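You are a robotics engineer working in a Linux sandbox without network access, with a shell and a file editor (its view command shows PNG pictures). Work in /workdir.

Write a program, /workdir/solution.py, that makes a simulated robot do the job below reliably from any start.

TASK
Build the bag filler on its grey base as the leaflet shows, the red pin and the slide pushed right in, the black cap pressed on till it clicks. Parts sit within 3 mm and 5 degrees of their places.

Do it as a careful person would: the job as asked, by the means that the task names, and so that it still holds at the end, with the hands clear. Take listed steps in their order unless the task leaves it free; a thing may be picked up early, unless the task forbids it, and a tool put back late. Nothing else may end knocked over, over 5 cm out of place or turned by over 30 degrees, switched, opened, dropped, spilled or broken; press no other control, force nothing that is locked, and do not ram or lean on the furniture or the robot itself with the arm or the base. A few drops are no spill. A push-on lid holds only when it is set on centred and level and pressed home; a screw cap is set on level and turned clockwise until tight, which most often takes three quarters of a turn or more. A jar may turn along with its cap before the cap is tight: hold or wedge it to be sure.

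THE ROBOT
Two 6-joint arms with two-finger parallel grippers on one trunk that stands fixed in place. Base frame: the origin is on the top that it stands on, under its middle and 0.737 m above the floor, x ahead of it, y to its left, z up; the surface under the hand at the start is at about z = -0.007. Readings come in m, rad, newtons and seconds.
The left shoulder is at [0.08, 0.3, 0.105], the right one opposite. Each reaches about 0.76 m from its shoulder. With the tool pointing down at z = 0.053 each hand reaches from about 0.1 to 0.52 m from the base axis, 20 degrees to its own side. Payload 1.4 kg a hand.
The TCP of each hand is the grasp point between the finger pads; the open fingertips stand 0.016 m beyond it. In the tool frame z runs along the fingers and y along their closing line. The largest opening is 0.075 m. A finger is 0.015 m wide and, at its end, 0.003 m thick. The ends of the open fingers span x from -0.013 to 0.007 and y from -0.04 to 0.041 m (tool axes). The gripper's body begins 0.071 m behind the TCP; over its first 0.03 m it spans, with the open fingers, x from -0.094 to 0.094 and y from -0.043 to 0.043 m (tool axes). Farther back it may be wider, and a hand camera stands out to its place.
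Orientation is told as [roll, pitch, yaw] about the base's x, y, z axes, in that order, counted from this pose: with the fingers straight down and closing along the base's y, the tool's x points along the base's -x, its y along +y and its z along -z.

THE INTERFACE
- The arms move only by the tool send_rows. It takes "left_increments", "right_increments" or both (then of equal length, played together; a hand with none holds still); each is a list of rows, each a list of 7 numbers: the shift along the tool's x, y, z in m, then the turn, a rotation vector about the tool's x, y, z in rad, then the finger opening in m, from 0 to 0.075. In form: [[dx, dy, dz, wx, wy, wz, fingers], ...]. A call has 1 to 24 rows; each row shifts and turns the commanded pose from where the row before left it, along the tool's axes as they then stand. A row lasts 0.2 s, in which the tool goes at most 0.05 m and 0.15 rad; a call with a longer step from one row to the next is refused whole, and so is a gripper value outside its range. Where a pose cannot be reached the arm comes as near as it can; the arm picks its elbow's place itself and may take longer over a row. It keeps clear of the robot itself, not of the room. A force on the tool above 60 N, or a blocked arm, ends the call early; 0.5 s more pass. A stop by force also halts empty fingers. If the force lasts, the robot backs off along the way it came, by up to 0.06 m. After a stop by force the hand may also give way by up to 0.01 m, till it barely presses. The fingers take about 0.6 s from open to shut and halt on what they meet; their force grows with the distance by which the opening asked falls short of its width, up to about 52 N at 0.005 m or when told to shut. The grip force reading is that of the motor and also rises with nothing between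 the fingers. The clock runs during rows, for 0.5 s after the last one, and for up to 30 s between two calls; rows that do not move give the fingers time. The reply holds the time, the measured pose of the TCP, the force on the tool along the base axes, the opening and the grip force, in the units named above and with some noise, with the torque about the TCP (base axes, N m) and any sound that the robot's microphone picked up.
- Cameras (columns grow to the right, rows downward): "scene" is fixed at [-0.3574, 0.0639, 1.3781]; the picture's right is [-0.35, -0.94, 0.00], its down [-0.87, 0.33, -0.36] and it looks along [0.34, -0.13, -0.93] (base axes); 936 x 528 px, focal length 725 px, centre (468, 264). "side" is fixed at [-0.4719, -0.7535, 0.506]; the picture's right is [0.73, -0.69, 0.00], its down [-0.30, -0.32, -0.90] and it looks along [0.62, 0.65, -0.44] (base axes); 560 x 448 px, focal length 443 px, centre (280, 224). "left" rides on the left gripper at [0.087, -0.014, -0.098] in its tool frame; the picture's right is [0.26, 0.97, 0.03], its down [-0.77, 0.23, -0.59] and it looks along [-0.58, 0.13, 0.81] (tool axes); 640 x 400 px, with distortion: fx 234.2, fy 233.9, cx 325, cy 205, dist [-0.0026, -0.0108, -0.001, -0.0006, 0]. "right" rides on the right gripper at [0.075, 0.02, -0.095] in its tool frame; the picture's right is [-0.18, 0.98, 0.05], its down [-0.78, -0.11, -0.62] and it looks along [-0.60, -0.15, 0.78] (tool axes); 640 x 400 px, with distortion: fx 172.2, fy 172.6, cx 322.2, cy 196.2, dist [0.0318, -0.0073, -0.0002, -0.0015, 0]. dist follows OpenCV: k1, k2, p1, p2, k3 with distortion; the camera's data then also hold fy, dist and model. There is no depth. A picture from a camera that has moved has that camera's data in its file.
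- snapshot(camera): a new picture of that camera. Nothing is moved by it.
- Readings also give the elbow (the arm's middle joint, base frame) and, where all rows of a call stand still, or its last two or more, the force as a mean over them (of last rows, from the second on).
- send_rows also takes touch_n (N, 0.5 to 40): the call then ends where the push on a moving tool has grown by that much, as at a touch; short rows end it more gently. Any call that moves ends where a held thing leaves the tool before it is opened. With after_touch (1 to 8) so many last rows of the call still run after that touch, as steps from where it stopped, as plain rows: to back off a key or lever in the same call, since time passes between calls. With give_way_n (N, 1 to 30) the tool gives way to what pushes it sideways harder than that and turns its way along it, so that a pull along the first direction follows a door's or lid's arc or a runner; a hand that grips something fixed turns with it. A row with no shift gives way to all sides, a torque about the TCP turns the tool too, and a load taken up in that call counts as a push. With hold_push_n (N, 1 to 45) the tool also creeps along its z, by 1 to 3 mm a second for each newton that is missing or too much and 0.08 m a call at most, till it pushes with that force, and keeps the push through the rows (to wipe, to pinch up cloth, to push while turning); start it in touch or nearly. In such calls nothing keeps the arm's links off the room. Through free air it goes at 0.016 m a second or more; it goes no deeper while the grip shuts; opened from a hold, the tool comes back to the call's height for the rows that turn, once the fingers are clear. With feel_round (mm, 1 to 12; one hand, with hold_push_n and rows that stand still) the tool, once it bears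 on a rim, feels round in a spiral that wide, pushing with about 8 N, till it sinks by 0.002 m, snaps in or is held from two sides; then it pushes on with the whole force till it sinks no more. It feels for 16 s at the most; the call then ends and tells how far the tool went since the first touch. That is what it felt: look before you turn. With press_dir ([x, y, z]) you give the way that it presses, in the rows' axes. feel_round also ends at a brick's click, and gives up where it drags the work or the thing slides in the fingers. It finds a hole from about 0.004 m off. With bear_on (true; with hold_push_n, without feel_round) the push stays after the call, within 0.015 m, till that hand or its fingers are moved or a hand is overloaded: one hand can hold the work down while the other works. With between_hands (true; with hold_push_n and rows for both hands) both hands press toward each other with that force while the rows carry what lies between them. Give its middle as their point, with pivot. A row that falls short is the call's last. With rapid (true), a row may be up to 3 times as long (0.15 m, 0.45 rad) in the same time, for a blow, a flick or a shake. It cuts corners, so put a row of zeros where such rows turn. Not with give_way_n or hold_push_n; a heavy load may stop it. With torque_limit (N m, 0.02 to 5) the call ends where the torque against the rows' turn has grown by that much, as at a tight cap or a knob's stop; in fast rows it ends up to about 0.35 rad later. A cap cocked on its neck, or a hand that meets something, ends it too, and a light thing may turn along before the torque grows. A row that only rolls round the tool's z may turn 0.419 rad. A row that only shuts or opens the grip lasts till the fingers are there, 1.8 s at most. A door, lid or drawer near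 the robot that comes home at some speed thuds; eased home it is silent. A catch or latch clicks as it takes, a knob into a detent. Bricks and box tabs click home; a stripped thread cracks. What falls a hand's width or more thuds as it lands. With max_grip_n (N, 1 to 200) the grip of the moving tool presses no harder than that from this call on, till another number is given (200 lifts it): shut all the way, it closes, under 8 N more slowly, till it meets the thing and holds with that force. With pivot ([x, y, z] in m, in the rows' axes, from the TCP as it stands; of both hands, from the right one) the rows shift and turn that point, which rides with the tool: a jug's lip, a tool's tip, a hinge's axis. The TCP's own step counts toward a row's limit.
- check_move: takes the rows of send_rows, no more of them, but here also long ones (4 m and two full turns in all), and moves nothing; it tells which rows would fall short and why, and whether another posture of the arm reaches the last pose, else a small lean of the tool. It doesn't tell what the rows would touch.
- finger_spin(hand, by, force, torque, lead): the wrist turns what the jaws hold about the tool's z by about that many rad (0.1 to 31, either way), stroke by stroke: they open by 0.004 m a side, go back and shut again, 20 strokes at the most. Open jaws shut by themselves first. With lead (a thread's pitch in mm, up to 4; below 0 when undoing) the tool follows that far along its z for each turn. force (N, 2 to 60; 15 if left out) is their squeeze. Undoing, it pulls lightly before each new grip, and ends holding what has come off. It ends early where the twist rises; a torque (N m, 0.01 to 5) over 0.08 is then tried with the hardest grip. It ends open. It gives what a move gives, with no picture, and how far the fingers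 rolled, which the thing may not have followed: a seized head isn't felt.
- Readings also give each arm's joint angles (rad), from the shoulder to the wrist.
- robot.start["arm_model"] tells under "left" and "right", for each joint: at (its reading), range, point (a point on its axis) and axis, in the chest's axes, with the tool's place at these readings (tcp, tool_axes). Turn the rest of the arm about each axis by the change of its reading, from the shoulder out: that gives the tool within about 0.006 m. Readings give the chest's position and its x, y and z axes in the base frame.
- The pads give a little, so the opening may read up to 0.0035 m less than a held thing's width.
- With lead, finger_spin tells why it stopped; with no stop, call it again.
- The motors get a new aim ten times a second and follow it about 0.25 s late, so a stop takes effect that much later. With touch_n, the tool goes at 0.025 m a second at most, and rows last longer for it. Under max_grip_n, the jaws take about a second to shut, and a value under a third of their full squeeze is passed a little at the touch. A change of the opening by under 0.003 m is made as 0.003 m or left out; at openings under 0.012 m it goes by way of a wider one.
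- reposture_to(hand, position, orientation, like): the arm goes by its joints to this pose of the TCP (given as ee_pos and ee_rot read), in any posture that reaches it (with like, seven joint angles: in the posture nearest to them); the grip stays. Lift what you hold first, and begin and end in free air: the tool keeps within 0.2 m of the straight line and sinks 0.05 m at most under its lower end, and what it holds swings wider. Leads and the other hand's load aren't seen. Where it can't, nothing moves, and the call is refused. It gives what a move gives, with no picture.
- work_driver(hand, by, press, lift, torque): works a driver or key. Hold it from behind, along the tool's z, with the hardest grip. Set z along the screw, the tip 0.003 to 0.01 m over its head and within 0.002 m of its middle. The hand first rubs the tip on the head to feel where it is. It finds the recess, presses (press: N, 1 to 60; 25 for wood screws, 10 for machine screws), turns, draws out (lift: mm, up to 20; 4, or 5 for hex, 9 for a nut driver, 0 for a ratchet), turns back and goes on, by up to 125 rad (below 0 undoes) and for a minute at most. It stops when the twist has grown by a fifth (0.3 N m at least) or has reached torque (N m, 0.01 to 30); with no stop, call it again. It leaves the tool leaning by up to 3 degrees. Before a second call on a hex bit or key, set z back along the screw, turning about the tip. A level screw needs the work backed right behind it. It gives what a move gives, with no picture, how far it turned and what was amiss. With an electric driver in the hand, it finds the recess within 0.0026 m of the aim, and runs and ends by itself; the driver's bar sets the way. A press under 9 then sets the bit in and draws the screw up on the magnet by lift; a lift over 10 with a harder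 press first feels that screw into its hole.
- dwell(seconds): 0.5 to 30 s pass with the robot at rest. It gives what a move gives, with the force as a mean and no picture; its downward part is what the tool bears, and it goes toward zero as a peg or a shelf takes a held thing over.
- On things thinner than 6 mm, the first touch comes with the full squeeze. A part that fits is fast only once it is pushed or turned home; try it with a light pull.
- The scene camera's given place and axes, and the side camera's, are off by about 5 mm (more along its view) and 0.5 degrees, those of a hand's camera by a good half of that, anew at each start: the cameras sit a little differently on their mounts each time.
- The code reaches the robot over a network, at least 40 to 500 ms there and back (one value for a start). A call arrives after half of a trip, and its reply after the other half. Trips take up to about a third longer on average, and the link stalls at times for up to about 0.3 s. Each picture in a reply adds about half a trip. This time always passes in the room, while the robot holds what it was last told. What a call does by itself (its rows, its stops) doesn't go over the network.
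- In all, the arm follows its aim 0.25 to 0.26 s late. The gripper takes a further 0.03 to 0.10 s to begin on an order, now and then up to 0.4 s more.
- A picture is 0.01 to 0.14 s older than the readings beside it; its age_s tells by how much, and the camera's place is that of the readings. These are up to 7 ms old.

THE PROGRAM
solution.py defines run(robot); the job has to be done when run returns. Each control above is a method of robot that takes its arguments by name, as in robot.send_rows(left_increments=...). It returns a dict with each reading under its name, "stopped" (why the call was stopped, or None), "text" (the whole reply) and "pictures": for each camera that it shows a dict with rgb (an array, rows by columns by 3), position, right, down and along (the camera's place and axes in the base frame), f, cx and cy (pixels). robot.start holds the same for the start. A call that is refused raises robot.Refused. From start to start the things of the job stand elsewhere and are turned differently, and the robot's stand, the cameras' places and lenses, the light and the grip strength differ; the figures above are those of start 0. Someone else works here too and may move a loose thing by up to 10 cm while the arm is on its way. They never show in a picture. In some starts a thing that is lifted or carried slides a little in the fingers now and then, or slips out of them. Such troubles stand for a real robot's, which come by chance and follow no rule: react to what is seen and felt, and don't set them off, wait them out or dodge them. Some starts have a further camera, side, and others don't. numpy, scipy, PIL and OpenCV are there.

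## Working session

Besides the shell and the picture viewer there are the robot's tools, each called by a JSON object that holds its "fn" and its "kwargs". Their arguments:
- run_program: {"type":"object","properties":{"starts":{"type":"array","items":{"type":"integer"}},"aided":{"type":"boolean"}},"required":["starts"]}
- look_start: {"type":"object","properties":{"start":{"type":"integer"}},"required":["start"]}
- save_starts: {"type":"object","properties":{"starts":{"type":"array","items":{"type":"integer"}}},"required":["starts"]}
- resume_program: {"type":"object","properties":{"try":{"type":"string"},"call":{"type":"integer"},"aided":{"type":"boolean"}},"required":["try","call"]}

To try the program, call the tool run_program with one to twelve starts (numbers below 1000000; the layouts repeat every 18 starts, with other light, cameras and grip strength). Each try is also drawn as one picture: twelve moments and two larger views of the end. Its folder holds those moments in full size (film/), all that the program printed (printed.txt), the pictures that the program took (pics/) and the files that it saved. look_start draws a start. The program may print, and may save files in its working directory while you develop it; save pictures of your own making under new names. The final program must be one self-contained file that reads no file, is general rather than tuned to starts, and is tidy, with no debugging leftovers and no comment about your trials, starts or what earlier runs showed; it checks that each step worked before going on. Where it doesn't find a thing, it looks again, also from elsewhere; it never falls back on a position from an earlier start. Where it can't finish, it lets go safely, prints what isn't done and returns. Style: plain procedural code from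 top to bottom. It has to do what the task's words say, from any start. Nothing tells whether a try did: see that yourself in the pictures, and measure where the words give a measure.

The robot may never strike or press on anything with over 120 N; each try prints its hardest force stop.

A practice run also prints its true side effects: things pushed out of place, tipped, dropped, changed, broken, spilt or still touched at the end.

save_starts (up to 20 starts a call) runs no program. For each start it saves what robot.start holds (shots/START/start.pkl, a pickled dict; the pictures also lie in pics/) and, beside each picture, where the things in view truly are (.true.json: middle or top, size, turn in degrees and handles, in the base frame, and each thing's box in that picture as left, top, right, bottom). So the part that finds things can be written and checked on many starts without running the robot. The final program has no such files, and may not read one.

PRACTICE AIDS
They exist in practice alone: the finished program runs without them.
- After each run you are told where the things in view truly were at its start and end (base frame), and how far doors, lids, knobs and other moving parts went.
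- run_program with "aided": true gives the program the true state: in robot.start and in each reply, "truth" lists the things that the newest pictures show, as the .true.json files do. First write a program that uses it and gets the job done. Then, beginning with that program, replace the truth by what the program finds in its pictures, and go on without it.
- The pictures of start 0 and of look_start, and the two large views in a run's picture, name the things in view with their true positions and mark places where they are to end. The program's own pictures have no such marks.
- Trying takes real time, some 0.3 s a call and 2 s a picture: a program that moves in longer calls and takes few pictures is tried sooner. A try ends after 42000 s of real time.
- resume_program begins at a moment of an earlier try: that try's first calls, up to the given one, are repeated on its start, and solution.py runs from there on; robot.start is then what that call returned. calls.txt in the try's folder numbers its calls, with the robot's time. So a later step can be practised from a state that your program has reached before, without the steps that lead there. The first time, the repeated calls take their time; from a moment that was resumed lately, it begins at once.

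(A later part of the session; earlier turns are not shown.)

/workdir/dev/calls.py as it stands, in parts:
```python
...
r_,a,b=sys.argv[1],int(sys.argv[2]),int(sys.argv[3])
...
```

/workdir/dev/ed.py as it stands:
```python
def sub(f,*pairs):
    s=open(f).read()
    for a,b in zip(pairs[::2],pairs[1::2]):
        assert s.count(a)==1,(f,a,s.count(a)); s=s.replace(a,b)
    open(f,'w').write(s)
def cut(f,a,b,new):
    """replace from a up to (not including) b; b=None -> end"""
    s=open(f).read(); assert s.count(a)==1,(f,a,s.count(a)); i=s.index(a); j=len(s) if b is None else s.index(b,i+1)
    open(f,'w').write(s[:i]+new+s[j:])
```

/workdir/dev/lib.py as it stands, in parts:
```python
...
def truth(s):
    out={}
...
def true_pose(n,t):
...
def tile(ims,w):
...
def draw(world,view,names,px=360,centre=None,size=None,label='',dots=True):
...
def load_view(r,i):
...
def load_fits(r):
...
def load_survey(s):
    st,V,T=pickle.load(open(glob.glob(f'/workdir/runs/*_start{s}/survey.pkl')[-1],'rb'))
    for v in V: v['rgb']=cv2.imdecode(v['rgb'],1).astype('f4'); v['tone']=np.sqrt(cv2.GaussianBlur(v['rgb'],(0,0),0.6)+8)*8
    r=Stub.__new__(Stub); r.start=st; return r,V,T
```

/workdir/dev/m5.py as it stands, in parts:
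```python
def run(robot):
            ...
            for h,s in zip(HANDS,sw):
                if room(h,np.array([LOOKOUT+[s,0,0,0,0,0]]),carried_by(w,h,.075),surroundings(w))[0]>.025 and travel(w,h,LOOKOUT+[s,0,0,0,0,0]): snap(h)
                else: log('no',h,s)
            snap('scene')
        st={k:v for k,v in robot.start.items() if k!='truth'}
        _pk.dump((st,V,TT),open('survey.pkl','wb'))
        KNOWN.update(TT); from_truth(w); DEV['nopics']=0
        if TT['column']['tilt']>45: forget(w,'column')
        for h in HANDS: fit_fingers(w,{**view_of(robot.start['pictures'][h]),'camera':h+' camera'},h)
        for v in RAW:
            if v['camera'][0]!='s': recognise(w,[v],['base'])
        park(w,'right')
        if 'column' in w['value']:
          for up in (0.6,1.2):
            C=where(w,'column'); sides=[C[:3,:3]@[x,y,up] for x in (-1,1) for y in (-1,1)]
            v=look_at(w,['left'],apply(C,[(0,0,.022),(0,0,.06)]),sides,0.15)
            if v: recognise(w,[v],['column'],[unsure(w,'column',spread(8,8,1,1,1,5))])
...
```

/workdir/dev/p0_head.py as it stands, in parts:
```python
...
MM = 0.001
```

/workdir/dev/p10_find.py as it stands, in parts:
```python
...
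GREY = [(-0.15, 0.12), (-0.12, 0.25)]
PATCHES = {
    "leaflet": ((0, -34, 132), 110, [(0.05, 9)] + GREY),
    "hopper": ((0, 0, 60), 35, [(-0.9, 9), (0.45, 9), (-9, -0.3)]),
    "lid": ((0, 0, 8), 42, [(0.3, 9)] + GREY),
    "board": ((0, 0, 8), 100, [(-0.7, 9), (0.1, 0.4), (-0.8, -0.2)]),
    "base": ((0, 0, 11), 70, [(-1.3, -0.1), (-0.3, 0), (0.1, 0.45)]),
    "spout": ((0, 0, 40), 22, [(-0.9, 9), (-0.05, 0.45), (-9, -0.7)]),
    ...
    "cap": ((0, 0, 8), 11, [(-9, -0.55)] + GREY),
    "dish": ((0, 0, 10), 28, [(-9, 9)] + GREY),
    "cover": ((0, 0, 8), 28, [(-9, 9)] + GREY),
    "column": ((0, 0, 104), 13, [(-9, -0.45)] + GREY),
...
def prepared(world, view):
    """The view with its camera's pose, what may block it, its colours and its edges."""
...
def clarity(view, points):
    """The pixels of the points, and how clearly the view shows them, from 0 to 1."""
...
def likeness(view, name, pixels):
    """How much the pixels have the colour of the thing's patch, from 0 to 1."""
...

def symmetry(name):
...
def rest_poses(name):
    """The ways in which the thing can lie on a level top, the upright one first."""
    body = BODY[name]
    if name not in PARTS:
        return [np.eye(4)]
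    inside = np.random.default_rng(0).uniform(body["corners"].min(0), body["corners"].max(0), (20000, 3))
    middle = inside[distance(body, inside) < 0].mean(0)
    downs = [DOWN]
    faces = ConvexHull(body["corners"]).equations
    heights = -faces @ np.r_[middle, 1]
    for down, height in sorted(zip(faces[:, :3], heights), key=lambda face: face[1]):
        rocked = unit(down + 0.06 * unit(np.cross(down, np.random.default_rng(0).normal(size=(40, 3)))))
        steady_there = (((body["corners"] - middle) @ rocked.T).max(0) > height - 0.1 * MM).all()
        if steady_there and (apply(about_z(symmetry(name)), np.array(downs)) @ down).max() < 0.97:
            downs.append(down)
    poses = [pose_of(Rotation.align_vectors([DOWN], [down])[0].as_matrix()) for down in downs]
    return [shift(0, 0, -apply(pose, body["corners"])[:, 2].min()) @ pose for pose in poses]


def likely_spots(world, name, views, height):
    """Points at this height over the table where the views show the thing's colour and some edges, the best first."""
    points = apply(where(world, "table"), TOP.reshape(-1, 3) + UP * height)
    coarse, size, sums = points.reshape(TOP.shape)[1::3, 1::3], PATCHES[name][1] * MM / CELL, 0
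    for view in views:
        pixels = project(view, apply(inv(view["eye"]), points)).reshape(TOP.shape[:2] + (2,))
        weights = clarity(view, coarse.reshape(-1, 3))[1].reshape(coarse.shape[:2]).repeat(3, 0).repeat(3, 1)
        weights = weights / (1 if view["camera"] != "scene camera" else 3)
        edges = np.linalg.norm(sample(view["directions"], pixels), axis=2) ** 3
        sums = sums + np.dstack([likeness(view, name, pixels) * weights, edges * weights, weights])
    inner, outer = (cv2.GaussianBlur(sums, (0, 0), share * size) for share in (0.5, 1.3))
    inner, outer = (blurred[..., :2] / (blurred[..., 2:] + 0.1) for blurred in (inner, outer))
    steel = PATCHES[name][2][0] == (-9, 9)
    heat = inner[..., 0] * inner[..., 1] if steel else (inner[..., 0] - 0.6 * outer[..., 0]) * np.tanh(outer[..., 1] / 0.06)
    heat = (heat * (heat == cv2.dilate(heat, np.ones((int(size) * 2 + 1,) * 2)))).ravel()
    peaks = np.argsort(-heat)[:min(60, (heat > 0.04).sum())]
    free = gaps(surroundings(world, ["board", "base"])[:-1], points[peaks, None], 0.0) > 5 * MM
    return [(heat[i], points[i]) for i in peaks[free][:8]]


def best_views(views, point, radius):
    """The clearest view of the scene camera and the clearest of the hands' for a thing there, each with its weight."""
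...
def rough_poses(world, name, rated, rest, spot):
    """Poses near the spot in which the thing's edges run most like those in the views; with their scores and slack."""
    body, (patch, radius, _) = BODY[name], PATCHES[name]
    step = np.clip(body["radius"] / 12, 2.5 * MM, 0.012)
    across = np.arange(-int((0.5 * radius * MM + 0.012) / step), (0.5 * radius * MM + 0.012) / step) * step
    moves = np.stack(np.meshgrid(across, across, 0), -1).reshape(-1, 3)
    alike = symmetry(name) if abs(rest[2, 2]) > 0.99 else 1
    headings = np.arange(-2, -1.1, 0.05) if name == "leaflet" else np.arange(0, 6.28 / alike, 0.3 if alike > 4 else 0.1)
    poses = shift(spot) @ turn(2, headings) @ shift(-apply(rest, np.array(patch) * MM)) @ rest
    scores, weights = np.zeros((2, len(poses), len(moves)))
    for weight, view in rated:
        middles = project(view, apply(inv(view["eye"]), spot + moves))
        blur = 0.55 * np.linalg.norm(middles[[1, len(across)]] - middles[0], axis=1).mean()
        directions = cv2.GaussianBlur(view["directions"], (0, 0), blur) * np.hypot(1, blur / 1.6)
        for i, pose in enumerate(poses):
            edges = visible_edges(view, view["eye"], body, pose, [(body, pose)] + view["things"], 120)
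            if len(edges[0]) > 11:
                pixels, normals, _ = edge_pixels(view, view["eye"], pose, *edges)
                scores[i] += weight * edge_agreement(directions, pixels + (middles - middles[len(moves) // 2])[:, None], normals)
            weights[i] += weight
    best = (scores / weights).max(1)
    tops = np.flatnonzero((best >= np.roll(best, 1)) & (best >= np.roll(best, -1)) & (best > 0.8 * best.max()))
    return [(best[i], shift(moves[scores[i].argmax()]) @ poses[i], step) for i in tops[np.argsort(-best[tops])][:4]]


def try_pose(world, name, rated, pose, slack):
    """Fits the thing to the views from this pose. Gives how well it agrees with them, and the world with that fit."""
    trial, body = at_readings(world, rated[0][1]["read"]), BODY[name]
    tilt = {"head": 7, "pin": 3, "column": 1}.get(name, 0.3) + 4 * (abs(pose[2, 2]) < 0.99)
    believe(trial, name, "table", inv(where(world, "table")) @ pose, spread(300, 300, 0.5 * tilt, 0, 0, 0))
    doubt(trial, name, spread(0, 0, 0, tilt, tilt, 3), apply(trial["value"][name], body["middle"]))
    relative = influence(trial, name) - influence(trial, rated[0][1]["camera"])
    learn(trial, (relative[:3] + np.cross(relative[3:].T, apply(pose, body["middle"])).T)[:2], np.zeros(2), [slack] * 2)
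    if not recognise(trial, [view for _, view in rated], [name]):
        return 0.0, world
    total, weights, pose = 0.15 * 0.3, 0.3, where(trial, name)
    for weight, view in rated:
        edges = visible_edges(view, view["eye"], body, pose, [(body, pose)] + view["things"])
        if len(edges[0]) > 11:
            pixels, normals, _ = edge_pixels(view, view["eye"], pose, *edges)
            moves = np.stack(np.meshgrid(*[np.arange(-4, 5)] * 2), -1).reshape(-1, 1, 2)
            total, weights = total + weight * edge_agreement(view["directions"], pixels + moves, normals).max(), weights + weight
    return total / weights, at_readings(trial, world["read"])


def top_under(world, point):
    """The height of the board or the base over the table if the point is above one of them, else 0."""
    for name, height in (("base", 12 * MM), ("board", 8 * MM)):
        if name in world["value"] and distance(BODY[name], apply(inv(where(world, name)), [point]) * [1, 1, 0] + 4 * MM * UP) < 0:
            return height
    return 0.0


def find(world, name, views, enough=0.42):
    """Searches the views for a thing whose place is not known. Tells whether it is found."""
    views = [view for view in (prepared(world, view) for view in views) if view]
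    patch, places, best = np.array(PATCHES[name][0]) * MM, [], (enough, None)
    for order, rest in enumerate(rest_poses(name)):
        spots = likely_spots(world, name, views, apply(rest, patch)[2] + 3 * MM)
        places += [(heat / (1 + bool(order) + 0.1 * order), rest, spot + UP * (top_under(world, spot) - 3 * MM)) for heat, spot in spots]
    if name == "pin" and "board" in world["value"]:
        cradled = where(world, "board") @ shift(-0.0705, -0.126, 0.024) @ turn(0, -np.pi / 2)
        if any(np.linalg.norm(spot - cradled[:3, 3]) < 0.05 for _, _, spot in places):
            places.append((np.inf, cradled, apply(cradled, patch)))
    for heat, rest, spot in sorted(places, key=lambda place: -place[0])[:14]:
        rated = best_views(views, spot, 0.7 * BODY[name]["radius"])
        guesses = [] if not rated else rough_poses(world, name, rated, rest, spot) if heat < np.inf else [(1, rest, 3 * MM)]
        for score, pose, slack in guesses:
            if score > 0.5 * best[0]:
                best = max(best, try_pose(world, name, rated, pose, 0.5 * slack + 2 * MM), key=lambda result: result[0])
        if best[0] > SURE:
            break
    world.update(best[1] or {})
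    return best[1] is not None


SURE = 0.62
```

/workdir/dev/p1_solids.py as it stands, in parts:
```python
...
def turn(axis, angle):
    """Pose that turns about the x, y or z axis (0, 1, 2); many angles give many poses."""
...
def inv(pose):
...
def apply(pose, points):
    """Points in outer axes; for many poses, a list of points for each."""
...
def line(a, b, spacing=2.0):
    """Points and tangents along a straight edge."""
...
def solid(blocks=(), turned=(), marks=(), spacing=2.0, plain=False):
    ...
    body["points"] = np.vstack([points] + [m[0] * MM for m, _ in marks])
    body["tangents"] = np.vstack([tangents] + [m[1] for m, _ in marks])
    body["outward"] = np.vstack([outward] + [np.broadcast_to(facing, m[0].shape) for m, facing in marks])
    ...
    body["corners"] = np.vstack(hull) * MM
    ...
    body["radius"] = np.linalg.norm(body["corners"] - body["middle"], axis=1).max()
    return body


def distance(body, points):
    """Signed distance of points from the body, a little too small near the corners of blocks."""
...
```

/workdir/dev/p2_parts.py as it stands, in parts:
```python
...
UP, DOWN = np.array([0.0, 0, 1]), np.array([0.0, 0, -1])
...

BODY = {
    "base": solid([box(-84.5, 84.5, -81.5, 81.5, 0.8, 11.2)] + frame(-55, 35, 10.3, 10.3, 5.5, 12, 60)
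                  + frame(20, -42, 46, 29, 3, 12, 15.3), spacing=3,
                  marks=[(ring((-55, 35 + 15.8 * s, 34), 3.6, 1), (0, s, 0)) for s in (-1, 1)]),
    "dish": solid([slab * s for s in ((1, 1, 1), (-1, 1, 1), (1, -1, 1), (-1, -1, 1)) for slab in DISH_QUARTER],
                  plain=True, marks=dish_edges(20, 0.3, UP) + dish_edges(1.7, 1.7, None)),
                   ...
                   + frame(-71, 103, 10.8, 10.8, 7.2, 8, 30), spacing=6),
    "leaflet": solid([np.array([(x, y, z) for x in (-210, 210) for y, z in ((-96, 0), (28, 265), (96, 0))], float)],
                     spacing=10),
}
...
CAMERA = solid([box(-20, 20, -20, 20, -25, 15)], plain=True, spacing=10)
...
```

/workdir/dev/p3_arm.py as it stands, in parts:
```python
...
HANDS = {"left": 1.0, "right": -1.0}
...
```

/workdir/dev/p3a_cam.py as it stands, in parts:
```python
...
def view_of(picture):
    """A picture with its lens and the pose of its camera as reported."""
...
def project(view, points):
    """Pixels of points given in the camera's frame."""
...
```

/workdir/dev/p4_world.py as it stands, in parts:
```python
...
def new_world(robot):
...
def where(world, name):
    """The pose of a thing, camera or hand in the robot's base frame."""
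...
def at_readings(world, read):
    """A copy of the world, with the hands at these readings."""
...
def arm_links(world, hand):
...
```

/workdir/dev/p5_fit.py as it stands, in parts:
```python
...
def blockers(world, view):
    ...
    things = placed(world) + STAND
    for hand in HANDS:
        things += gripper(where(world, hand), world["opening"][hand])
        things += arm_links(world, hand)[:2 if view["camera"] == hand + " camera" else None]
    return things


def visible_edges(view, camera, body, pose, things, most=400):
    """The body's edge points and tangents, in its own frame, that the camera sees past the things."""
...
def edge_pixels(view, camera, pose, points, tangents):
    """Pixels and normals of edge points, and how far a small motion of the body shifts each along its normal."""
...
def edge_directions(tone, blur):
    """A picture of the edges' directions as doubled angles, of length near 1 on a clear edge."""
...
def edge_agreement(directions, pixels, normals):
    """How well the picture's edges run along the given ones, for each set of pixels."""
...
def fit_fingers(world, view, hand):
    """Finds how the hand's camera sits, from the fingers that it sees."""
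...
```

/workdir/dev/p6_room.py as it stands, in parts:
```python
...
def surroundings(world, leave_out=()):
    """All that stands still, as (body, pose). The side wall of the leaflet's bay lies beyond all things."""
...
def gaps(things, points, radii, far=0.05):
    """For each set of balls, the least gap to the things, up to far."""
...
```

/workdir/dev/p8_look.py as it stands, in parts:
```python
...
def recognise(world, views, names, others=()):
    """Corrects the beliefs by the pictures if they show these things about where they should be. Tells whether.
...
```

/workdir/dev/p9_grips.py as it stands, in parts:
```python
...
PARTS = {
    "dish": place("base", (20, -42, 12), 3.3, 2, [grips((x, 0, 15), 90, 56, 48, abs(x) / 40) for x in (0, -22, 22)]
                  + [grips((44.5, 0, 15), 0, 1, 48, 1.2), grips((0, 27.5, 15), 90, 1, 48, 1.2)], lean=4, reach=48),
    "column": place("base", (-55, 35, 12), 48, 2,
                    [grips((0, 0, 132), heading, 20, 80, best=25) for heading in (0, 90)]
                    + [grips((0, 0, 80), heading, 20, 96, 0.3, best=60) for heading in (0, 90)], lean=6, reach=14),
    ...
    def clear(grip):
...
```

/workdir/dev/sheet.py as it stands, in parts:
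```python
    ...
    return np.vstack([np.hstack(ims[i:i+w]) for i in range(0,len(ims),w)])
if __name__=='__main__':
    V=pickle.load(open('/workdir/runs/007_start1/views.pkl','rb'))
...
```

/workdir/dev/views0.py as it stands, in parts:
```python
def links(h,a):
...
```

```bash
cd /workdir/dev
grep -h "send_rows\|Error\|column" ../runs/017*/log.txt | cut -c1-150 | awk '{print $3,$4,$5,$6,$7,$8,$(NF-2)}' | tr '\n' ';' | cut -c1-1500; echo; python3 calls.py 017_start24 2 4
python3 - <<'E'
from ed import *
sub('p2_parts.py','''for y, z in ((-96, 0), (28, 265), (96, 0))], float)],
                     spacing=10),''','''for y, z in ((-96, 0), (28, 265), (96, 0))], float)],
                     marks=[(line(a, b, 5), (0, -9, 4)) for a, b in zip(SHEET, SHEET[1:] + SHEET[:1])], plain=True, spacing=10),''',
'BODY = {','SHEET = [(-210, -96, 0), (210, -96, 0), (210, 28, 265), (-210, 28, 265)]\nBODY = {')
sub('p5_fit.py','''        things += arm_links(world, hand)[:2 if view["camera"] == hand + " camera" else None]
''','''        links = arm_links(world, hand) + [(CAMERA, where(world, hand + " camera"))]
        things += links[:2] if view["camera"] == hand + " camera" else links
''')
sub('p10_find.py','110, [(0.05, 9)] + GREY','110, [(-9, 9)] + GREY',
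'down + 0.06 *','down + 0.15 *','height - 0.1 * MM','height - 0.25 * MM',
'''    heat = (heat * (heat == cv2.dilate(heat, np.ones((int(size) * 2 + 1,) * 2)))).ravel()
    peaks = np.argsort(-heat)[:min(60, (heat > 0.04).sum())]
    free = gaps(surroundings(world, ["board", "base"])[:-1], points[peaks, None], 0.0) > 5 * MM
    return''','''    heat = (heat * (heat == cv2.dilate(heat, np.ones((int(size) * 2 + 1,) * 2)))).ravel()
    peaks = np.argsort(-heat)[:(heat > 0.03).sum()]
    plumb = points[peaks, None] - np.linspace(0, height - 5 * MM, 6)[:, None] * UP
    free = gaps(surroundings(world, ["board", "base"])[:-1], plumb, 0.0) > 2 * MM
    if "base" in world["value"]:
        free &= np.linalg.norm(points[peaks] - where(world, "base")[:3, 3], axis=1) < 0.63
    return''')
cut('p10_find.py','    total, weights, pose = 0.15','def top_under','''    ratings = [(weight, *evidence(view, name, where(trial, name))) for weight, view in rated]
    DEBUG.append(ratings)
    weights, edges, colours, _, _ = np.array(ratings).T
    return edges @ weights / (weights.sum() + 0.15) * min(1.0, colours @ weights / weights.sum() + 0.4), at_readings(trial, world["read"])


''')
sub('p10_find.py','def try_pose(','''def evidence(view, name, pose):
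    """By how much the edges in the view agree with the thing's beyond chance, and how like its colour is."""
    body, (patch, radius, _) = BODY[name], PATCHES[name]
    things = [thing for thing in view["things"] if thing[0] is not body]
    edges = visible_edges(view, view["eye"], body, pose, [(body, pose)] + things)
    if len(edges[0]) < 12:
        return 0.0, 0.0, 0, 0
    pixels, normals, _ = edge_pixels(view, view["eye"], pose, *edges)
    moves = np.stack(np.meshgrid(*[np.arange(-3, 4)] * 2), -1).reshape(-1, 1, 2)
    agreement = edge_agreement(view["directions"], pixels + moves, normals)
    inside = filling(body)
    inside = inside[np.linalg.norm(inside / MM - patch, axis=1) < 1.2 * radius][:60]
    pixels, weights = clarity({**view, "things": things}, apply(pose, inside))
    colour = likeness(view, name, pixels[None] + moves[agreement.argmax()])[0] @ weights / (weights.sum() + 1e-6)
    return agreement.max() - 1.6 / np.sqrt(len(normals)), colour, agreement.max(), len(normals)


def try_pose(''','''    inside = np.random.default_rng(0).uniform(body["corners"].min(0), body["corners"].max(0), (20000, 3))
    middle = inside[distance(body, inside) < 0].mean(0)
    downs = [DOWN]
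''','''    middle, downs = body["inside"].mean(0), [DOWN]
''','''    inside = filling(body)
    inside = inside[np.linalg.norm(inside / MM''','''    inside = body["inside"][np.linalg.norm(body["inside"] / MM''','SURE = 0.62','SURE = 0.4\nDEBUG = []','enough=0.42','enough=0.15','score > 0.5 * best[0]','score > 0.15 + 0.6 * best[0]')
sub('p1_solids.py','''    return body


def distance''','''    scattered = np.random.default_rng(0).uniform(body["corners"].min(0), body["corners"].max(0), (20000, 3))
    body["inside"] = scattered[distance(body, scattered) < 0]
    return body


def distance''')
E
cat > t_find.py <<'E'
import lib
from lib import *
def errs(w,n,T):
    t=T.get(n)
    if not t: return None
    p=where(w,n); d=(apply(p,BODY[n]['middle'])-t['centre'])*1e3; k=360/symmetry(n); ax=p[:3,0]
    return np.linalg.norm(d),((np.degrees(np.arctan2(ax[1],ax[0]))-t['yaw']+k/2)%k-k/2 if k>20 and t['tilt']<45 else 0),np.degrees(np.arccos(np.clip(p[2,2],-1,1)))-t['tilt']
good=lambda e: e is None or (e[0]<30 and abs(e[1])<10 and abs(e[2])<10)
TR=[]; _t=lib.try_pose; _r=lib.rough_poses; K=[0]
def tp(w,n,r,p,s):
    q,f=_t(w,n,r,p,s)
    if q: R=np.array(DEBUG[-1]); m=R[:,0]@R/R[:,0].sum(); e=errs(f,n,CUR); TR.append((q,good(e),f'{q:.2f}(a{m[3]:.2f} n{m[4]:.0f} c{m[2]:.1f} #{K[0]}{"~" if e and e[0]<30 and not good(e) else ""})'))
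    return q,f
def rp(*a): K[0]+=1; return _r(*a)
lib.try_pose=tp; lib.rough_poses=rp
def one(s):
    global CUR
    out=[]; r,V,T=load_survey(s); CUR=T; w=new_world(r)
    for h in HANDS: fit_fingers(w,{**view_of(r.start['pictures'][h]),'camera':h+' camera'},h)
    def go(n,views,tag,**k):
        TR.clear(); K[0]=0; t=time.time(); ok=find(w,n,views,**k); e=errs(w,n,T) if ok else None
        out.append((n+tag,s,time.time()-t,'miss' if not ok else 'ok' if good(e) else f'WRONG{np.round(e)}',*[max([x for x in TR if x[1]==g],default=(0,0,'-')) for g in (True,False)]))
    for n in ('base','leaflet','hopper','lid','spout','slide'): go(n,[v for v in V if v['camera'][0]=='s'],'/s',enough=.25)
    c=''.join(str(int(recognise(w,[v],[n for n in ('base','lid','hopper','spout','slide') if n in w['value']]))) for v in V if v['camera'][0]!='s')
    for n in ['base']+list(PATCHES):
        if n not in w['value']: go(n,V,'')
    return out
def report(R):
    for n in dict.fromkeys(r[0] for r in R):
        A=[r for r in R if r[0]==n]; print(f'{n:9} t{np.mean([r[2] for r in A]):.0f} true',' '.join(f'{r[4][0]*100:.0f}' for r in A),'| false',' '.join(f'{r[5][0]*100:.0f}'+'~'*('~' in r[5][2]) for r in A))
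        for r in A:
            if r[3]!='ok' and (r[3]!='miss' or '/s' not in n): print('      ',r[1],r[3],r[4][2],r[5][2])
if __name__=='__main__':
    from multiprocessing import Pool
    cv2.setNumThreads(1); S=list(map(int,sys.argv[1:])) or [0,1,2,4,5,24,7,8,9,10,11,13,15,17]; print(S)
    with Pool(2) as p: report(sum(p.map(one,S,1),[]))
E
export OMP_NUM_THREADS=1 OPENBLAS_NUM_THREADS=1; time python3 t_find.py
```

```text
l31 column 63 63 moved [1.0 -0.9;l33 column 60 61 moved [-2.1 -0.6;{} right hand out of reach, 0.017;{} right hand out of reach, 0.022;{} right hand out of reach, 0.022;l29 column 69 69 moved [-1.9 -0.2;l31 column 68 68 moved [-0.1 -0.0;l29 column 76 76 moved [1.6 -0.6;l31 column 76 76 moved [0.0 -0.3;l31 column 75 75 moved [11.2 -0.8;l33 column 74 74 moved [-1.1 -0.5;l31 column 75 75 moved [5.6 -0.3;l33 column 70 71 moved [0.5 -0.3;l31 column 69 69 moved [13.6 -1.3;l33 column 71 71 moved [0.7 -1.6;l31 column 68 69 moved [6.8 -0.4;l33 column 60 61 moved [0.4 -0.5;{} right hand out of reach, 0.018;{} right hand out of reach, 0.023;{} right hand out of reach, 0.023;l28 column 73 73 moved [8.5 -0.9;l30 column 65 66 moved [0.3 -1.1;l31 column 83 83 moved [3.5 -0.6;l33 column 74 74 moved [-0.0 -0.7;{} right hand out of reach, 0.018;{} right hand out of reach, 0.023;{} right hand out of reach, 0.022;l28 column 82 84 moved [9.9 -0.0;l30 column 84 84 moved [0.6 -0.3;l31 column 72 71 moved [4.0 -1.5;l33 column 76 76 moved [0.2 -1.4;

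2 l 6 jaw 75.0>74.9 [394.9 299.2 217.1] [-0.5 -19.3 0.6] F [2.9 -0.2 2.4] j [  0   9 -17  79   0  -1] 
3 r 6 jaw 75.0>74.9 [395.4 -295.6 215.0] [0.6 -19.1 0.0] F [2.7 0.6 1.0] j [  0   9 -17  78   0   0] 
4 l 3 jaw 75.0>74.9 [289.7 300.5 229.3] [-0.3 -17.8 0.2] F [1.9 -0.5 2.1] j [  0 -11   0  84   0   0] 
[0, 1, 2, 4, 5, 24, 7, 8, 9, 10, 11, 13, 15, 17]multiprocessing.pool.RemoteTraceback: 
"""
Traceback (most recent call last):
  File "/workdir/dev/t_find.py", line 26, in one
    if n not in w['value']: go(n,V,'')
                            ~~^^^^^^^^
  File "/workdir/dev/t_find.py", line 21, in go
    TR.clear(); K[0]=0; t=time.time(); ok=find(w,n,views,**k); e=errs(w,n,T) if ok else None
                                          ~~~~^^^^^^^^^^^^^^^
  File "p10_find", line 183, in find
  File "/workdir/dev/t_find.py", line 14, in rp
    def rp(*a): K[0]+=1; return _r(*a)
                                ~~^^^^
  File "p10_find", line 118, in rough_poses
cv2.error: std::bad_alloc
"""

The above exception was the direct cause of the following exception:

Traceback (most recent call last):
  File "/workdir/dev/t_find.py", line 36, in <module>
    with Pool(2) as p: report(sum(p.map(one,S,1),[]))
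                                  ~~~~~^^^^^^^^^
cv2.error: std::bad_alloc

real	4m54.560s
user	9m27.360s
sys	0m6.205s
```

```bash
cd /workdir/dev; python3 - <<'E'
from ed import *
sub('p10_find.py','blur = 0.55 * np.linalg.norm(middles[[1, len(across)]] - middles[0], axis=1).mean()','blur = min(8.0, 0.55 * np.median(np.linalg.norm(np.diff(middles, axis=0), axis=1)))')
E
export OMP_NUM_THREADS=1 OPENBLAS_NUM_THREADS=1; (python3 t_find.py > find.txt 2>&1 &) ; grep send_rows ../runs/017_start5/log.txt | head -1 | cut -c1-300; python3 calls.py 017_start5 21 26
cat > t.py <<'E'
from lib import *
ims=[]
for s in (1,2,4,5,24,7,8,9,13,15,17):
    r=f'017_start{s}/'.rstrip('/'); run_dir=lambda r:'/workdir/runs/'+r
    import lib; lib.run_dir=run_dir
    for f in load_fits(r):
        if f['names']==['column']:
            w=f['after']; ims.append(draw(w,load_view(r,f['id']),['column'],160,apply(where(w,'column'),[0,0,.024]),.05,s,False))
cv2.imwrite('../v/a.png',tile(ims,11))
E
python3 t.py
```

```text
[22]     send_rows {} right hand out of reach, approached as far as the arm can: row 5 (row 5: the arm would meet the other arm; short by 0.018 m and 0.087 rad)
21 snap scene
22 r 6 jaw 75.0>75.0 [120.6 -83.7 228.1] [0.1 -17.2 74.1] F [1.3 -0.1 -0.6] j [ 74 -12   0  84   0   0] 
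23 r 2 jaw 75.0>75.0 [120.6 -83.7 228.1] [0.1 -17.2 74.1] F [0.2 0.5 -0.4] j [ 74 -12   0  84   0   0] 
24 r 2 jaw 75.0>75.0 [120.6 -83.7 228.1] [0.1 -17.2 74.1] F [0.8 -0.1 0.8] j [ 74 -12   0  84   0   0] 
25 snap scene
26 r 11 jaw 75.0>75.0 [229.5 -293.8 250.7] [2.3 -33.3 -2.2] F [0.3 1.4 -1.5] j [  1 -34  11  80   1   3] 
```

View /workdir/v/a.png

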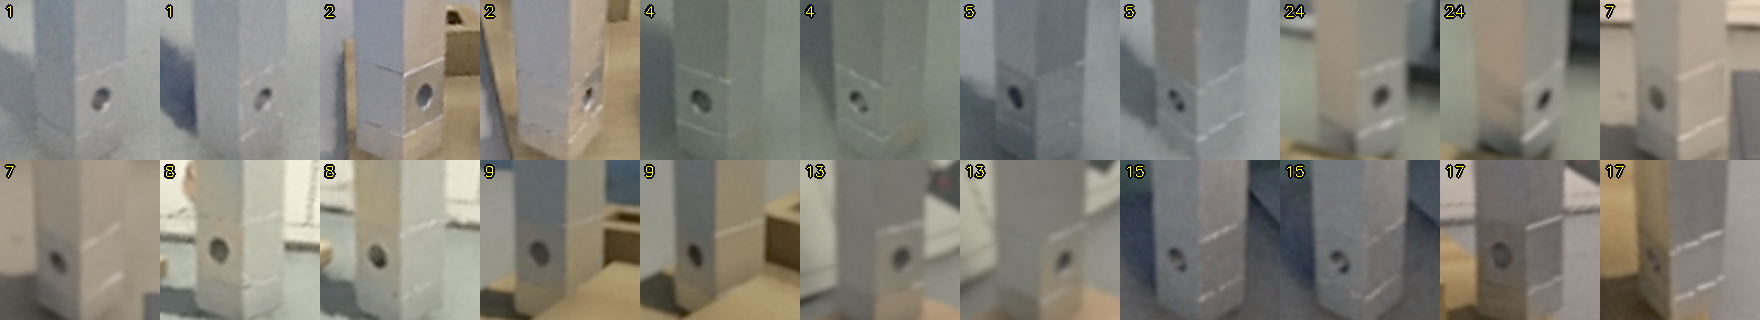

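```bash
cd /workdir/dev; while pgrep -f t_find.py >/dev/null; do sleep 5; done; cat find.txt
```

```text
[0, 1, 2, 4, 5, 24, 7, 8, 9, 10, 11, 13, 15, 17]
base/s    t2 true 23 32 41 35 47 25 35 25 45 36 0 29 34 40 | false 32~ 0 0 0 0 0 23~ 20~ 0 0 7 10 34 9
       0 WRONG[  3. 179.   0.] 0.23(a0.39 n205 c1.0 #2) 0.32(a0.51 n206 c1.0 #2~)
       15 WRONG[503.  95.   0.] 0.34(a0.50 n245 c1.0 #1) 0.34(a0.62 n148 c1.0 #4)
leaflet/s t1 true 39 0 31 48 0 54 0 44 0 0 0 39 0 19 | false 22 0 0 0 0 0 0 22 0 0 25 0 0 0
       11 WRONG[792.   8.   0.] - 0.25(a0.47 n169 c1.0 #3)
hopper/s  t1 true 49 65 67 66 61 68 65 61 60 64 57 67 0 39 | false 0 0 0 0 0 0 0 0 0 0 0 0 0 52~
       17 WRONG[26.  0. 54.] 0.39(a0.53 n342 c0.9 #1) 0.52(a0.69 n333 c0.9 #3~)
lid/s     t1 true 66 66 72 68 70 70 68 0 68 67 47 0 67 70 | false 0 0 0 0 0 0 17 0 0 20 13 70 0 0
       13 WRONG[31.  0.  0.] - 0.70(a0.95 n132 c0.9 #1)
spout/s   t1 true 47 66 57 65 72 70 47 62 67 68 48 0 65 62 | false 0 0 0 0 0 0 0 0 0 0 0 68 0 0
       13 WRONG[34.  0.  0.] - 0.68(a0.91 n178 c0.9 #1)
slide/s   t3 true 58 56 58 52 0 56 53 0 54 58 0 0 60 62 | false 39~ 39~ 33~ 30~ 25 35~ 22 13 30 41~ 28~ 62 33~ 35~
       5 WRONG[ 332. -175.  165.] - 0.25(a0.39 n265 c0.6 #9)
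       11 WRONG[ 17. 179.   0.] - 0.28(a0.47 n221 c0.6 #4~)
       13 WRONG[31. -1.  0.] - 0.62(a0.82 n248 c0.8 #2)
board     t3 true 31 0 34 39 0 39 36 40 0 0 45 27 0 38 | false 0 6 15~ 0 0 0 0 21~ 12 0 33~ 0 0 0
       1 miss - 0.06(a0.24 n308 c0.0 #6)
       5 miss - -
       9 miss - 0.12(a0.34 n233 c0.2 #2)
       10 miss - -
       15 miss - -
head      t5 true 59 50 44 58 44 46 51 59 53 51 46 36 0 49 | false 0 0 0 0 0 0 0 0 0 0 0 0 0 0
       15 miss - -
pin       t5 true 22 0 32 26 24 27 25 29 23 18 22 19 13 19 | false 8 19 17 11~ 7~ 5 0 15~ 0 5~ 18~ 13 20 14
       1 WRONG[683.   0.  11.] - 0.19(a0.63 n16 c0.7 #7)
       15 WRONG[499.   0.   5.] 0.13(a0.36 n56 c1.0 #6) 0.20(a0.41 n95 c0.6 #3)
cap       t2 true 53 0 17 52 53 0 55 59 47 54 6 52 54 48 | false 16 25 26 0 0 41 0 0 0 0 22~ 0 0 0
       1 WRONG[442.   0.  91.] - 0.25(a0.49 n51 c0.9 #12)
       2 WRONG[652.   0.  90.] 0.17(a0.36 n78 c0.7 #2) 0.26(a0.60 n28 c1.0 #11)
       24 WRONG[101.   0.   0.] - 0.41(a0.88 n26 c0.5 #1)
       11 WRONG[12.  0. 86.] 0.06(a0.28 n80 c0.3 #1) 0.22(a0.48 n58 c0.8 #11~)
dish      t3 true 0 0 0 44 49 59 50 0 66 62 0 48 0 57 | false 41 38 43 0 37 27 38 45 0 0 45 25 44 30
       0 WRONG[475. -19.   0.] - 0.41(a0.58 n126 c1.0 #1)
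       1 WRONG[176. -86. 180.] - 0.38(a0.56 n113 c0.9 #10)
       2 WRONG[185. -79.   1.] - 0.43(a0.60 n131 c1.0 #2)
       8 WRONG[114.   7.   1.] - 0.45(a0.65 n94 c1.0 #4)
       11 WRONG[569. -31.   0.] - 0.45(a0.76 n46 c1.0 #1)
       15 WRONG[202. -86.   0.] - 0.44(a0.61 n133 c1.0 #6)
cover     t5 true 51 57 54 54 54 50 58 38 0 56 46 53 56 55 | false 27 37~ 35~ 0 37~ 0 21 39~ 29 40~ 27~ 0 0 0
       8 WRONG[  7.   1. 180.] 0.38(a0.56 n161 c1.0 #1) 0.39(a0.61 n91 c1.0 #9~)
       9 WRONG[356. -89. 108.] - 0.29(a0.51 n107 c1.0 #9)
column    t6 true 32 0 0 39 36 30 35 32 36 26 0 0 0 44 | false 9 30 20 0 17 16 0 30 0 17 18 28 15 0
       1 WRONG[450. -11.  90.] - 0.30(a0.49 n130 c0.9 #11)
       2 WRONG[802. -15.   3.] - 0.20(a0.37 n143 c1.0 #1)
       11 WRONG[483.   0.  11.] - 0.18(a0.37 n196 c0.3 #9)
       13 WRONG[445.  -4.  88.] - 0.28(a0.49 n126 c1.0 #12)
       15 miss - 0.15(a0.33 n120 c0.6 #10)
leaflet   t1 true 0 29 13 0 39 0 58 | false 0 0 0 0 0 0 0
       1 miss - -
       7 miss 0.13(a0.31 n149 c1.0 #4) -
       9 miss - -
       15 miss - -
lid       t2 true 77 | false 0
slide     t14 true 0 | false 15
       8 miss - 0.15(a0.24 n339 c0.6 #7)
base      t2 true 45 | false 0
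hopper    t3 true 0 | false 10
       15 miss - 0.10(a0.39 n212 c0.0 #6)
```

```bash
cd /workdir/dev; cat > t.py <<'E'
from lib import *
ims=[]
for s in (1,5,7,9,11,15):
    r,V,T=load_survey(s); w=new_world(r)
    views=[prepared(w,v) for v in V if v['camera'][0]=='s']
    v=views[3]; im=v['rgb'][...,::-1].astype('u1').copy()
    for n,c in (('board',(0,0,255)),('base',(0,255,0)),('leaflet',(255,0,255))):
        for k,(h,p) in enumerate(likely_spots(w,n,views,PATCHES[n][0][2]*MM)[:5]):
            u=project(v,apply(inv(v['eye']),p)).astype(int); cv2.circle(im,tuple(u.tolist()),5,c,-1); cv2.putText(im,f'{h*100:.0f}',tuple((u+[5,0]).tolist()),0,.7,c,2)
        if n in T and n=='leaflet':
            for u in project(v,apply(inv(v['eye'])@true_pose(n,T[n]),BODY[n]['points'])).round().astype(int): cv2.circle(im,tuple(u.tolist()),1,c,-1)
    ims.append(cv2.resize(im,(624,352),interpolation=cv2.INTER_AREA))
cv2.imwrite('../v/a.png',tile(ims,3))
E
python3 t.py
```

```text
(no output)
```

View /workdir/v/a.png

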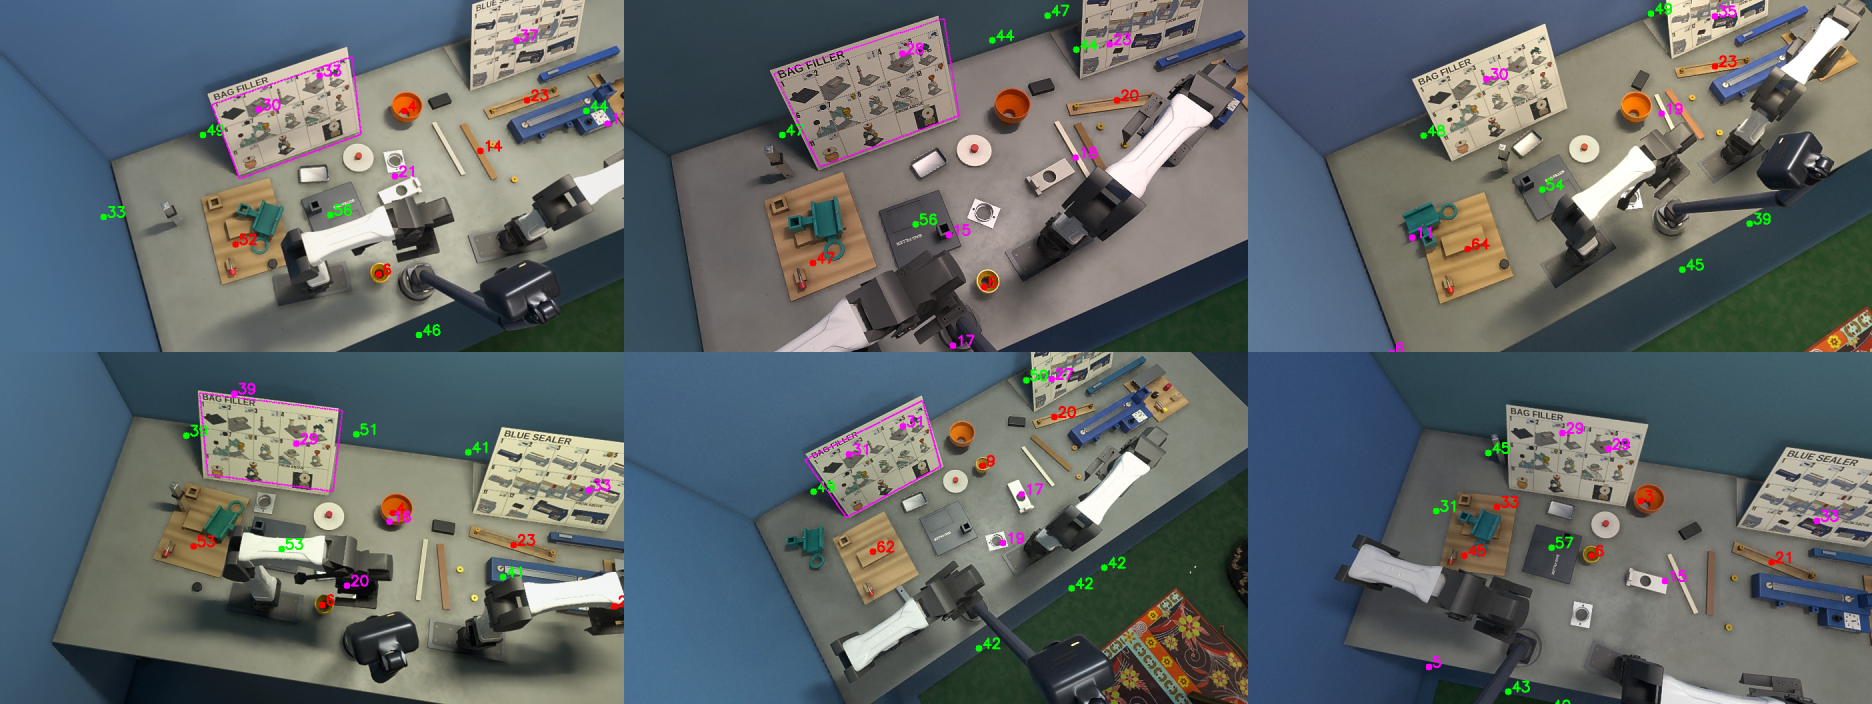

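```bash
cd /workdir/dev; cat > t.py <<'E'
from lib import *
from scipy.optimize import minimize
C=[]
for s in (0,1,5,8,9,11,13,15,24):
    r,V,T=load_survey(s); v=[v for v in V if v['camera'][0]=='s'][3]
    C.append((v,true_pose('leaflet',T['leaflet']),edge_directions(v['tone'],1.0)))
moves=np.stack(np.meshgrid(*[np.arange(-16,17)]*2),-1).reshape(-1,1,2)
def sc(p):
    a,y0,z0,y1,z1=p; S=[(-a,y0,z0),(a,y0,z0),(a,y1,z1),(-a,y1,z1)]; L=[line(x,y,10) for x,y in zip(S,S[1:]+S[:1])]
    P,Tn=np.vstack([l[0] for l in L])*MM,np.vstack([l[1] for l in L]); o=[]
    for v,pose,D in C:
        o.append(max(edge_agreement(D,px+moves,n).max() for d in (-.012,0,.012) for px,n,_ in [edge_pixels(v,v['pose'],pose@turn(2,d),P,Tn)]))
    return np.array(o)
p=np.array([210,-96,0,28,265.]); print(sc(p)); rng=np.random.default_rng(0); b=sc(p).mean()
for k in range(500):
    q=p+rng.normal(0,1,5)*(rng.random(5)<.5)*[3,4,4,8,8]*(1.5 if k<250 else .5); c=sc(q).mean()
    if c>b: p,b=q,c
print(p,sc(p))
E
python3 t.py
```

```text
Traceback (most recent call last):
  File "/workdir/dev/t.py", line 6, in <module>
    C.append((v,true_pose('leaflet',T['leaflet']),edge_directions(v['tone'],1.0)))
                                    ~^^^^^^^^^^^
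KeyError: 'leaflet'
```

```bash
cd /workdir/dev; python3 - <<'E'
from ed import *
sub('lib.py',"r.start=st; return r,V,T","r.start=st; return r,V,{**truth(s),**T}")
sub('t.py',"    C.append(","    if 'leaflet' in T: C.append(")
E
python3 t.py
```

```text
[0.59 0.6  0.55 0.65 0.55 0.58]
[ 209.37 -112.     11.87   44.71  263.34] [0.73 0.87 0.86 0.85 0.85 0.86]
```

```bash
cd /workdir/dev; python3 - <<'E'
from ed import *
sub('p2_parts.py','((-96, 0), (28, 265), (96, 0))','((-96, 0), (52, 263), (96, 0))','(210, 28, 265), (-210, 28, 265)','(210, 52, 263), (-210, 52, 263)')
sub('p10_find.py','(0, -34, 132), 110,','(0, -22, 132), 160,','(0, 0, 8), 100,','(0, 0, 8), 135,','[(-1.3, -0.1), (-0.3, 0), (0.1, 0.45)]','[(-1.3, 0.1), (-0.15, 0), (0.13, 0.3)]',
'np.arange(-int((0.5 * radius * MM + 0.012) / step), (0.5 * radius * MM + 0.012) / step) * step','np.arange(-int(reach / step), reach / step) * step',
'''    step = np.clip(body["radius"] / 12, 2.5 * MM, 0.012)
''','''    step, reach = np.clip(body["radius"] / 14, 2.5 * MM, 0.01), 0.65 * radius * MM + 0.012
''',
'''    if "base" in world["value"]:
        free &= np.linalg.norm(points[peaks] - where(world, "base")[:3, 3], axis=1) < 0.63
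''','''    for other, furthest in (("base", 0.63), ("board", 0.85)):
        if other in world["value"]:
            free &= np.linalg.norm(points[peaks] - where(world, other)[:3, 3], axis=1) < furthest
''',
'return edges @ weights / (weights.sum() + 0.15) *','return edges @ weights / weights.sum() / (0.85 + 0.45 / len(rated)) *',
'SURE = 0.4\n','SURE = 0.48\n','[(-9, 9)] + GREY),\n    "cover"','[(-0.7, 9)] + GREY),\n    "cover"','steel = PATCHES[name][2][0] == (-9, 9)','steel = name in ("leaflet", "dish", "cover")',
'''                best = max(best, try_pose(world, name, rated, pose, 0.5 * slack + 2 * MM), key=lambda result: result[0])
''','''                quality, fitted = try_pose(world, name, rated, pose, 0.5 * slack + 2 * MM)
                best = max(best, (quality * (1 if pose[2, 2] > 0.9 or heat == np.inf else 0.8), fitted), key=lambda result: result[0])
''')
sub('t_find.py',"for n in ('base','leaflet','hopper','lid','spout','slide'): go(n,[v for v in V if v['camera'][0]=='s'],'/s',enough=.25)",
"for n in ('board','leaflet','hopper','lid','spout','slide','head'): go(n,[v for v in V if v['camera'][0]=='s'],'/s',enough=.38 if n in PARTS else .13)",
"('base','lid','hopper','spout','slide')","('lid','hopper','spout','slide','head','board')","['base']+list(PATCHES)","'board leaflet base hopper lid spout slide head cover dish column cap pin'.split()","e[0]<30 and abs(e[1])","e[0]<38 and abs(e[1])",
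"    for n in 'board","    pickle.dump({k:v for k,v in w.items() if k!='robot'},open(f'/tmp/a{s}.pkl','wb'))\n    for n in 'board",
"    return out","    pickle.dump({k:v for k,v in w.items() if k!='robot'},open(f'/tmp/b{s}.pkl','wb'))\n    return out")
E
export OMP_NUM_THREADS=1 OPENBLAS_NUM_THREADS=1; time python3 t_find.py
```

```text
[0, 1, 2, 4, 5, 24, 7, 8, 9, 10, 11, 13, 15, 17]
board/s   t1 true 33 37 26 33 37 37 32 41 16 32 46 44 34 35 | false 0 0 17 32~ 18 23~ 27~ 0 0 28~ 0 0 0 0
leaflet/s t1 true 55 30 64 3 38 53 17 21 0 39 53 60 47 11 | false 0 0 0 0 0 0 0 0 0 0 0 0 0 0
hopper/s  t1 true 56 60 56 60 60 45 59 60 53 59 56 60 59 60 | false 0 0 0 0 0 37 0 0 0 0 0 0 0 0
lid/s     t1 true 62 60 63 61 61 63 59 61 62 62 51 63 62 63 | false 0 0 0 0 0 0 0 0 0 0 0 0 0 0
spout/s   t1 true 47 57 51 57 64 61 53 58 60 60 48 61 59 58 | false 29~ 0 0 0 0 0 0 0 0 0 34 0 0 0
slide/s   t3 true 49 48 52 52 50 49 49 0 52 52 38 56 56 61 | false 0 35~ 0 0 28~ 34~ 0 23 28 34~ 33~ 21 30~ 21
head/s    t5 true 47 41 50 46 49 41 44 49 40 40 40 44 46 45 | false 0 29 0 0 0 0 0 0 0 0 0 0 0 21~
base      t3 true 42 52 52 50 62 50 44 49 52 45 49 26 49 50 | false 0 0 0 0 0 0 0 0 0 0 0 0 0 0
cover     t6 true 51 39 55 57 51 56 56 45 0 61 55 55 61 58 | false 26 47 37~ 24 40~ 0 24 51~ 38 43~ 24 0 34 0
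       9 WRONG[310. -75. 180.] - 0.38(a0.52 n129 c1.0 #12)
dish      t4 true 48 66 57 49 62 61 55 62 47 64 59 56 0 60 | false 40 37 47 0 26 0 0 40 50~ 0 43 0 44 0
       15 WRONG[221. -85.   0.] - 0.44(a0.71 n37 c1.0 #4)
column    t6 true 0 0 0 34 38 31 37 34 44 31 27 0 38 46 | false 15 22 19 12 0 0 0 40 0 18 21 26 13 0
       0 WRONG[137.  19.   1.] - 0.15(a0.31 n150 c1.0 #2)
       1 WRONG[967.  -0.   4.] - 0.22(a0.45 n61 c1.0 #3)
       2 WRONG[806. -15.   1.] - 0.19(a0.36 n106 c1.0 #1)
       8 WRONG[468.  33.   4.] 0.34(a0.49 n257 c0.5 #4) 0.40(a0.66 n51 c0.7 #5)
       13 WRONG[443. -23.  84.] - 0.26(a0.48 n131 c1.0 #13)
cap       t3 true 0 0 0 45 54 57 57 55 41 54 31 53 58 44 | false 22 20 26 51~ 0 41 0 0 49~ 0 42~ 0 0 53~
       0 WRONG[201.   0.  97.] - 0.22(a0.57 n30 c0.9 #11)
       1 WRONG[757.   0.   0.] - 0.20(a0.40 n62 c1.0 #2)
       2 WRONG[358.   0.   0.] - 0.26(a0.49 n108 c1.0 #5)
       11 WRONG[ 7.  0. 87.] 0.31(a0.57 n53 c0.7 #1) 0.42(a0.80 n44 c0.5 #10~)
pin       t5 true 20 11 31 15 27 25 25 38 11 26 21 14 18 24 | false 15~ 10 13 23~ 0 0 0 19~ 20~ 2 9 0 18 9
       1 miss 0.11(a0.33 n58 c0.6 #0) 0.10(a0.48 n30 c0.3 #6)
       4 WRONG[ 16.   0. -87.] 0.15(a0.41 n45 c0.9 #0) 0.23(a0.49 n43 c0.9 #1~)
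       9 WRONG[ 6.  0. 11.] 0.11(a0.33 n55 c0.7 #2) 0.20(a0.44 n53 c1.0 #0~)
       13 miss 0.14(a0.37 n62 c0.5 #2) -
leaflet   t2 true 66 0 72 | false 0 10 0
       9 miss - 0.10(a0.22 n242 c0.8 #1)
slide     t8 true 41 72 | false 17 32~
real	5m3.972s
user	9m51.035s
sys	0m4.720s
```

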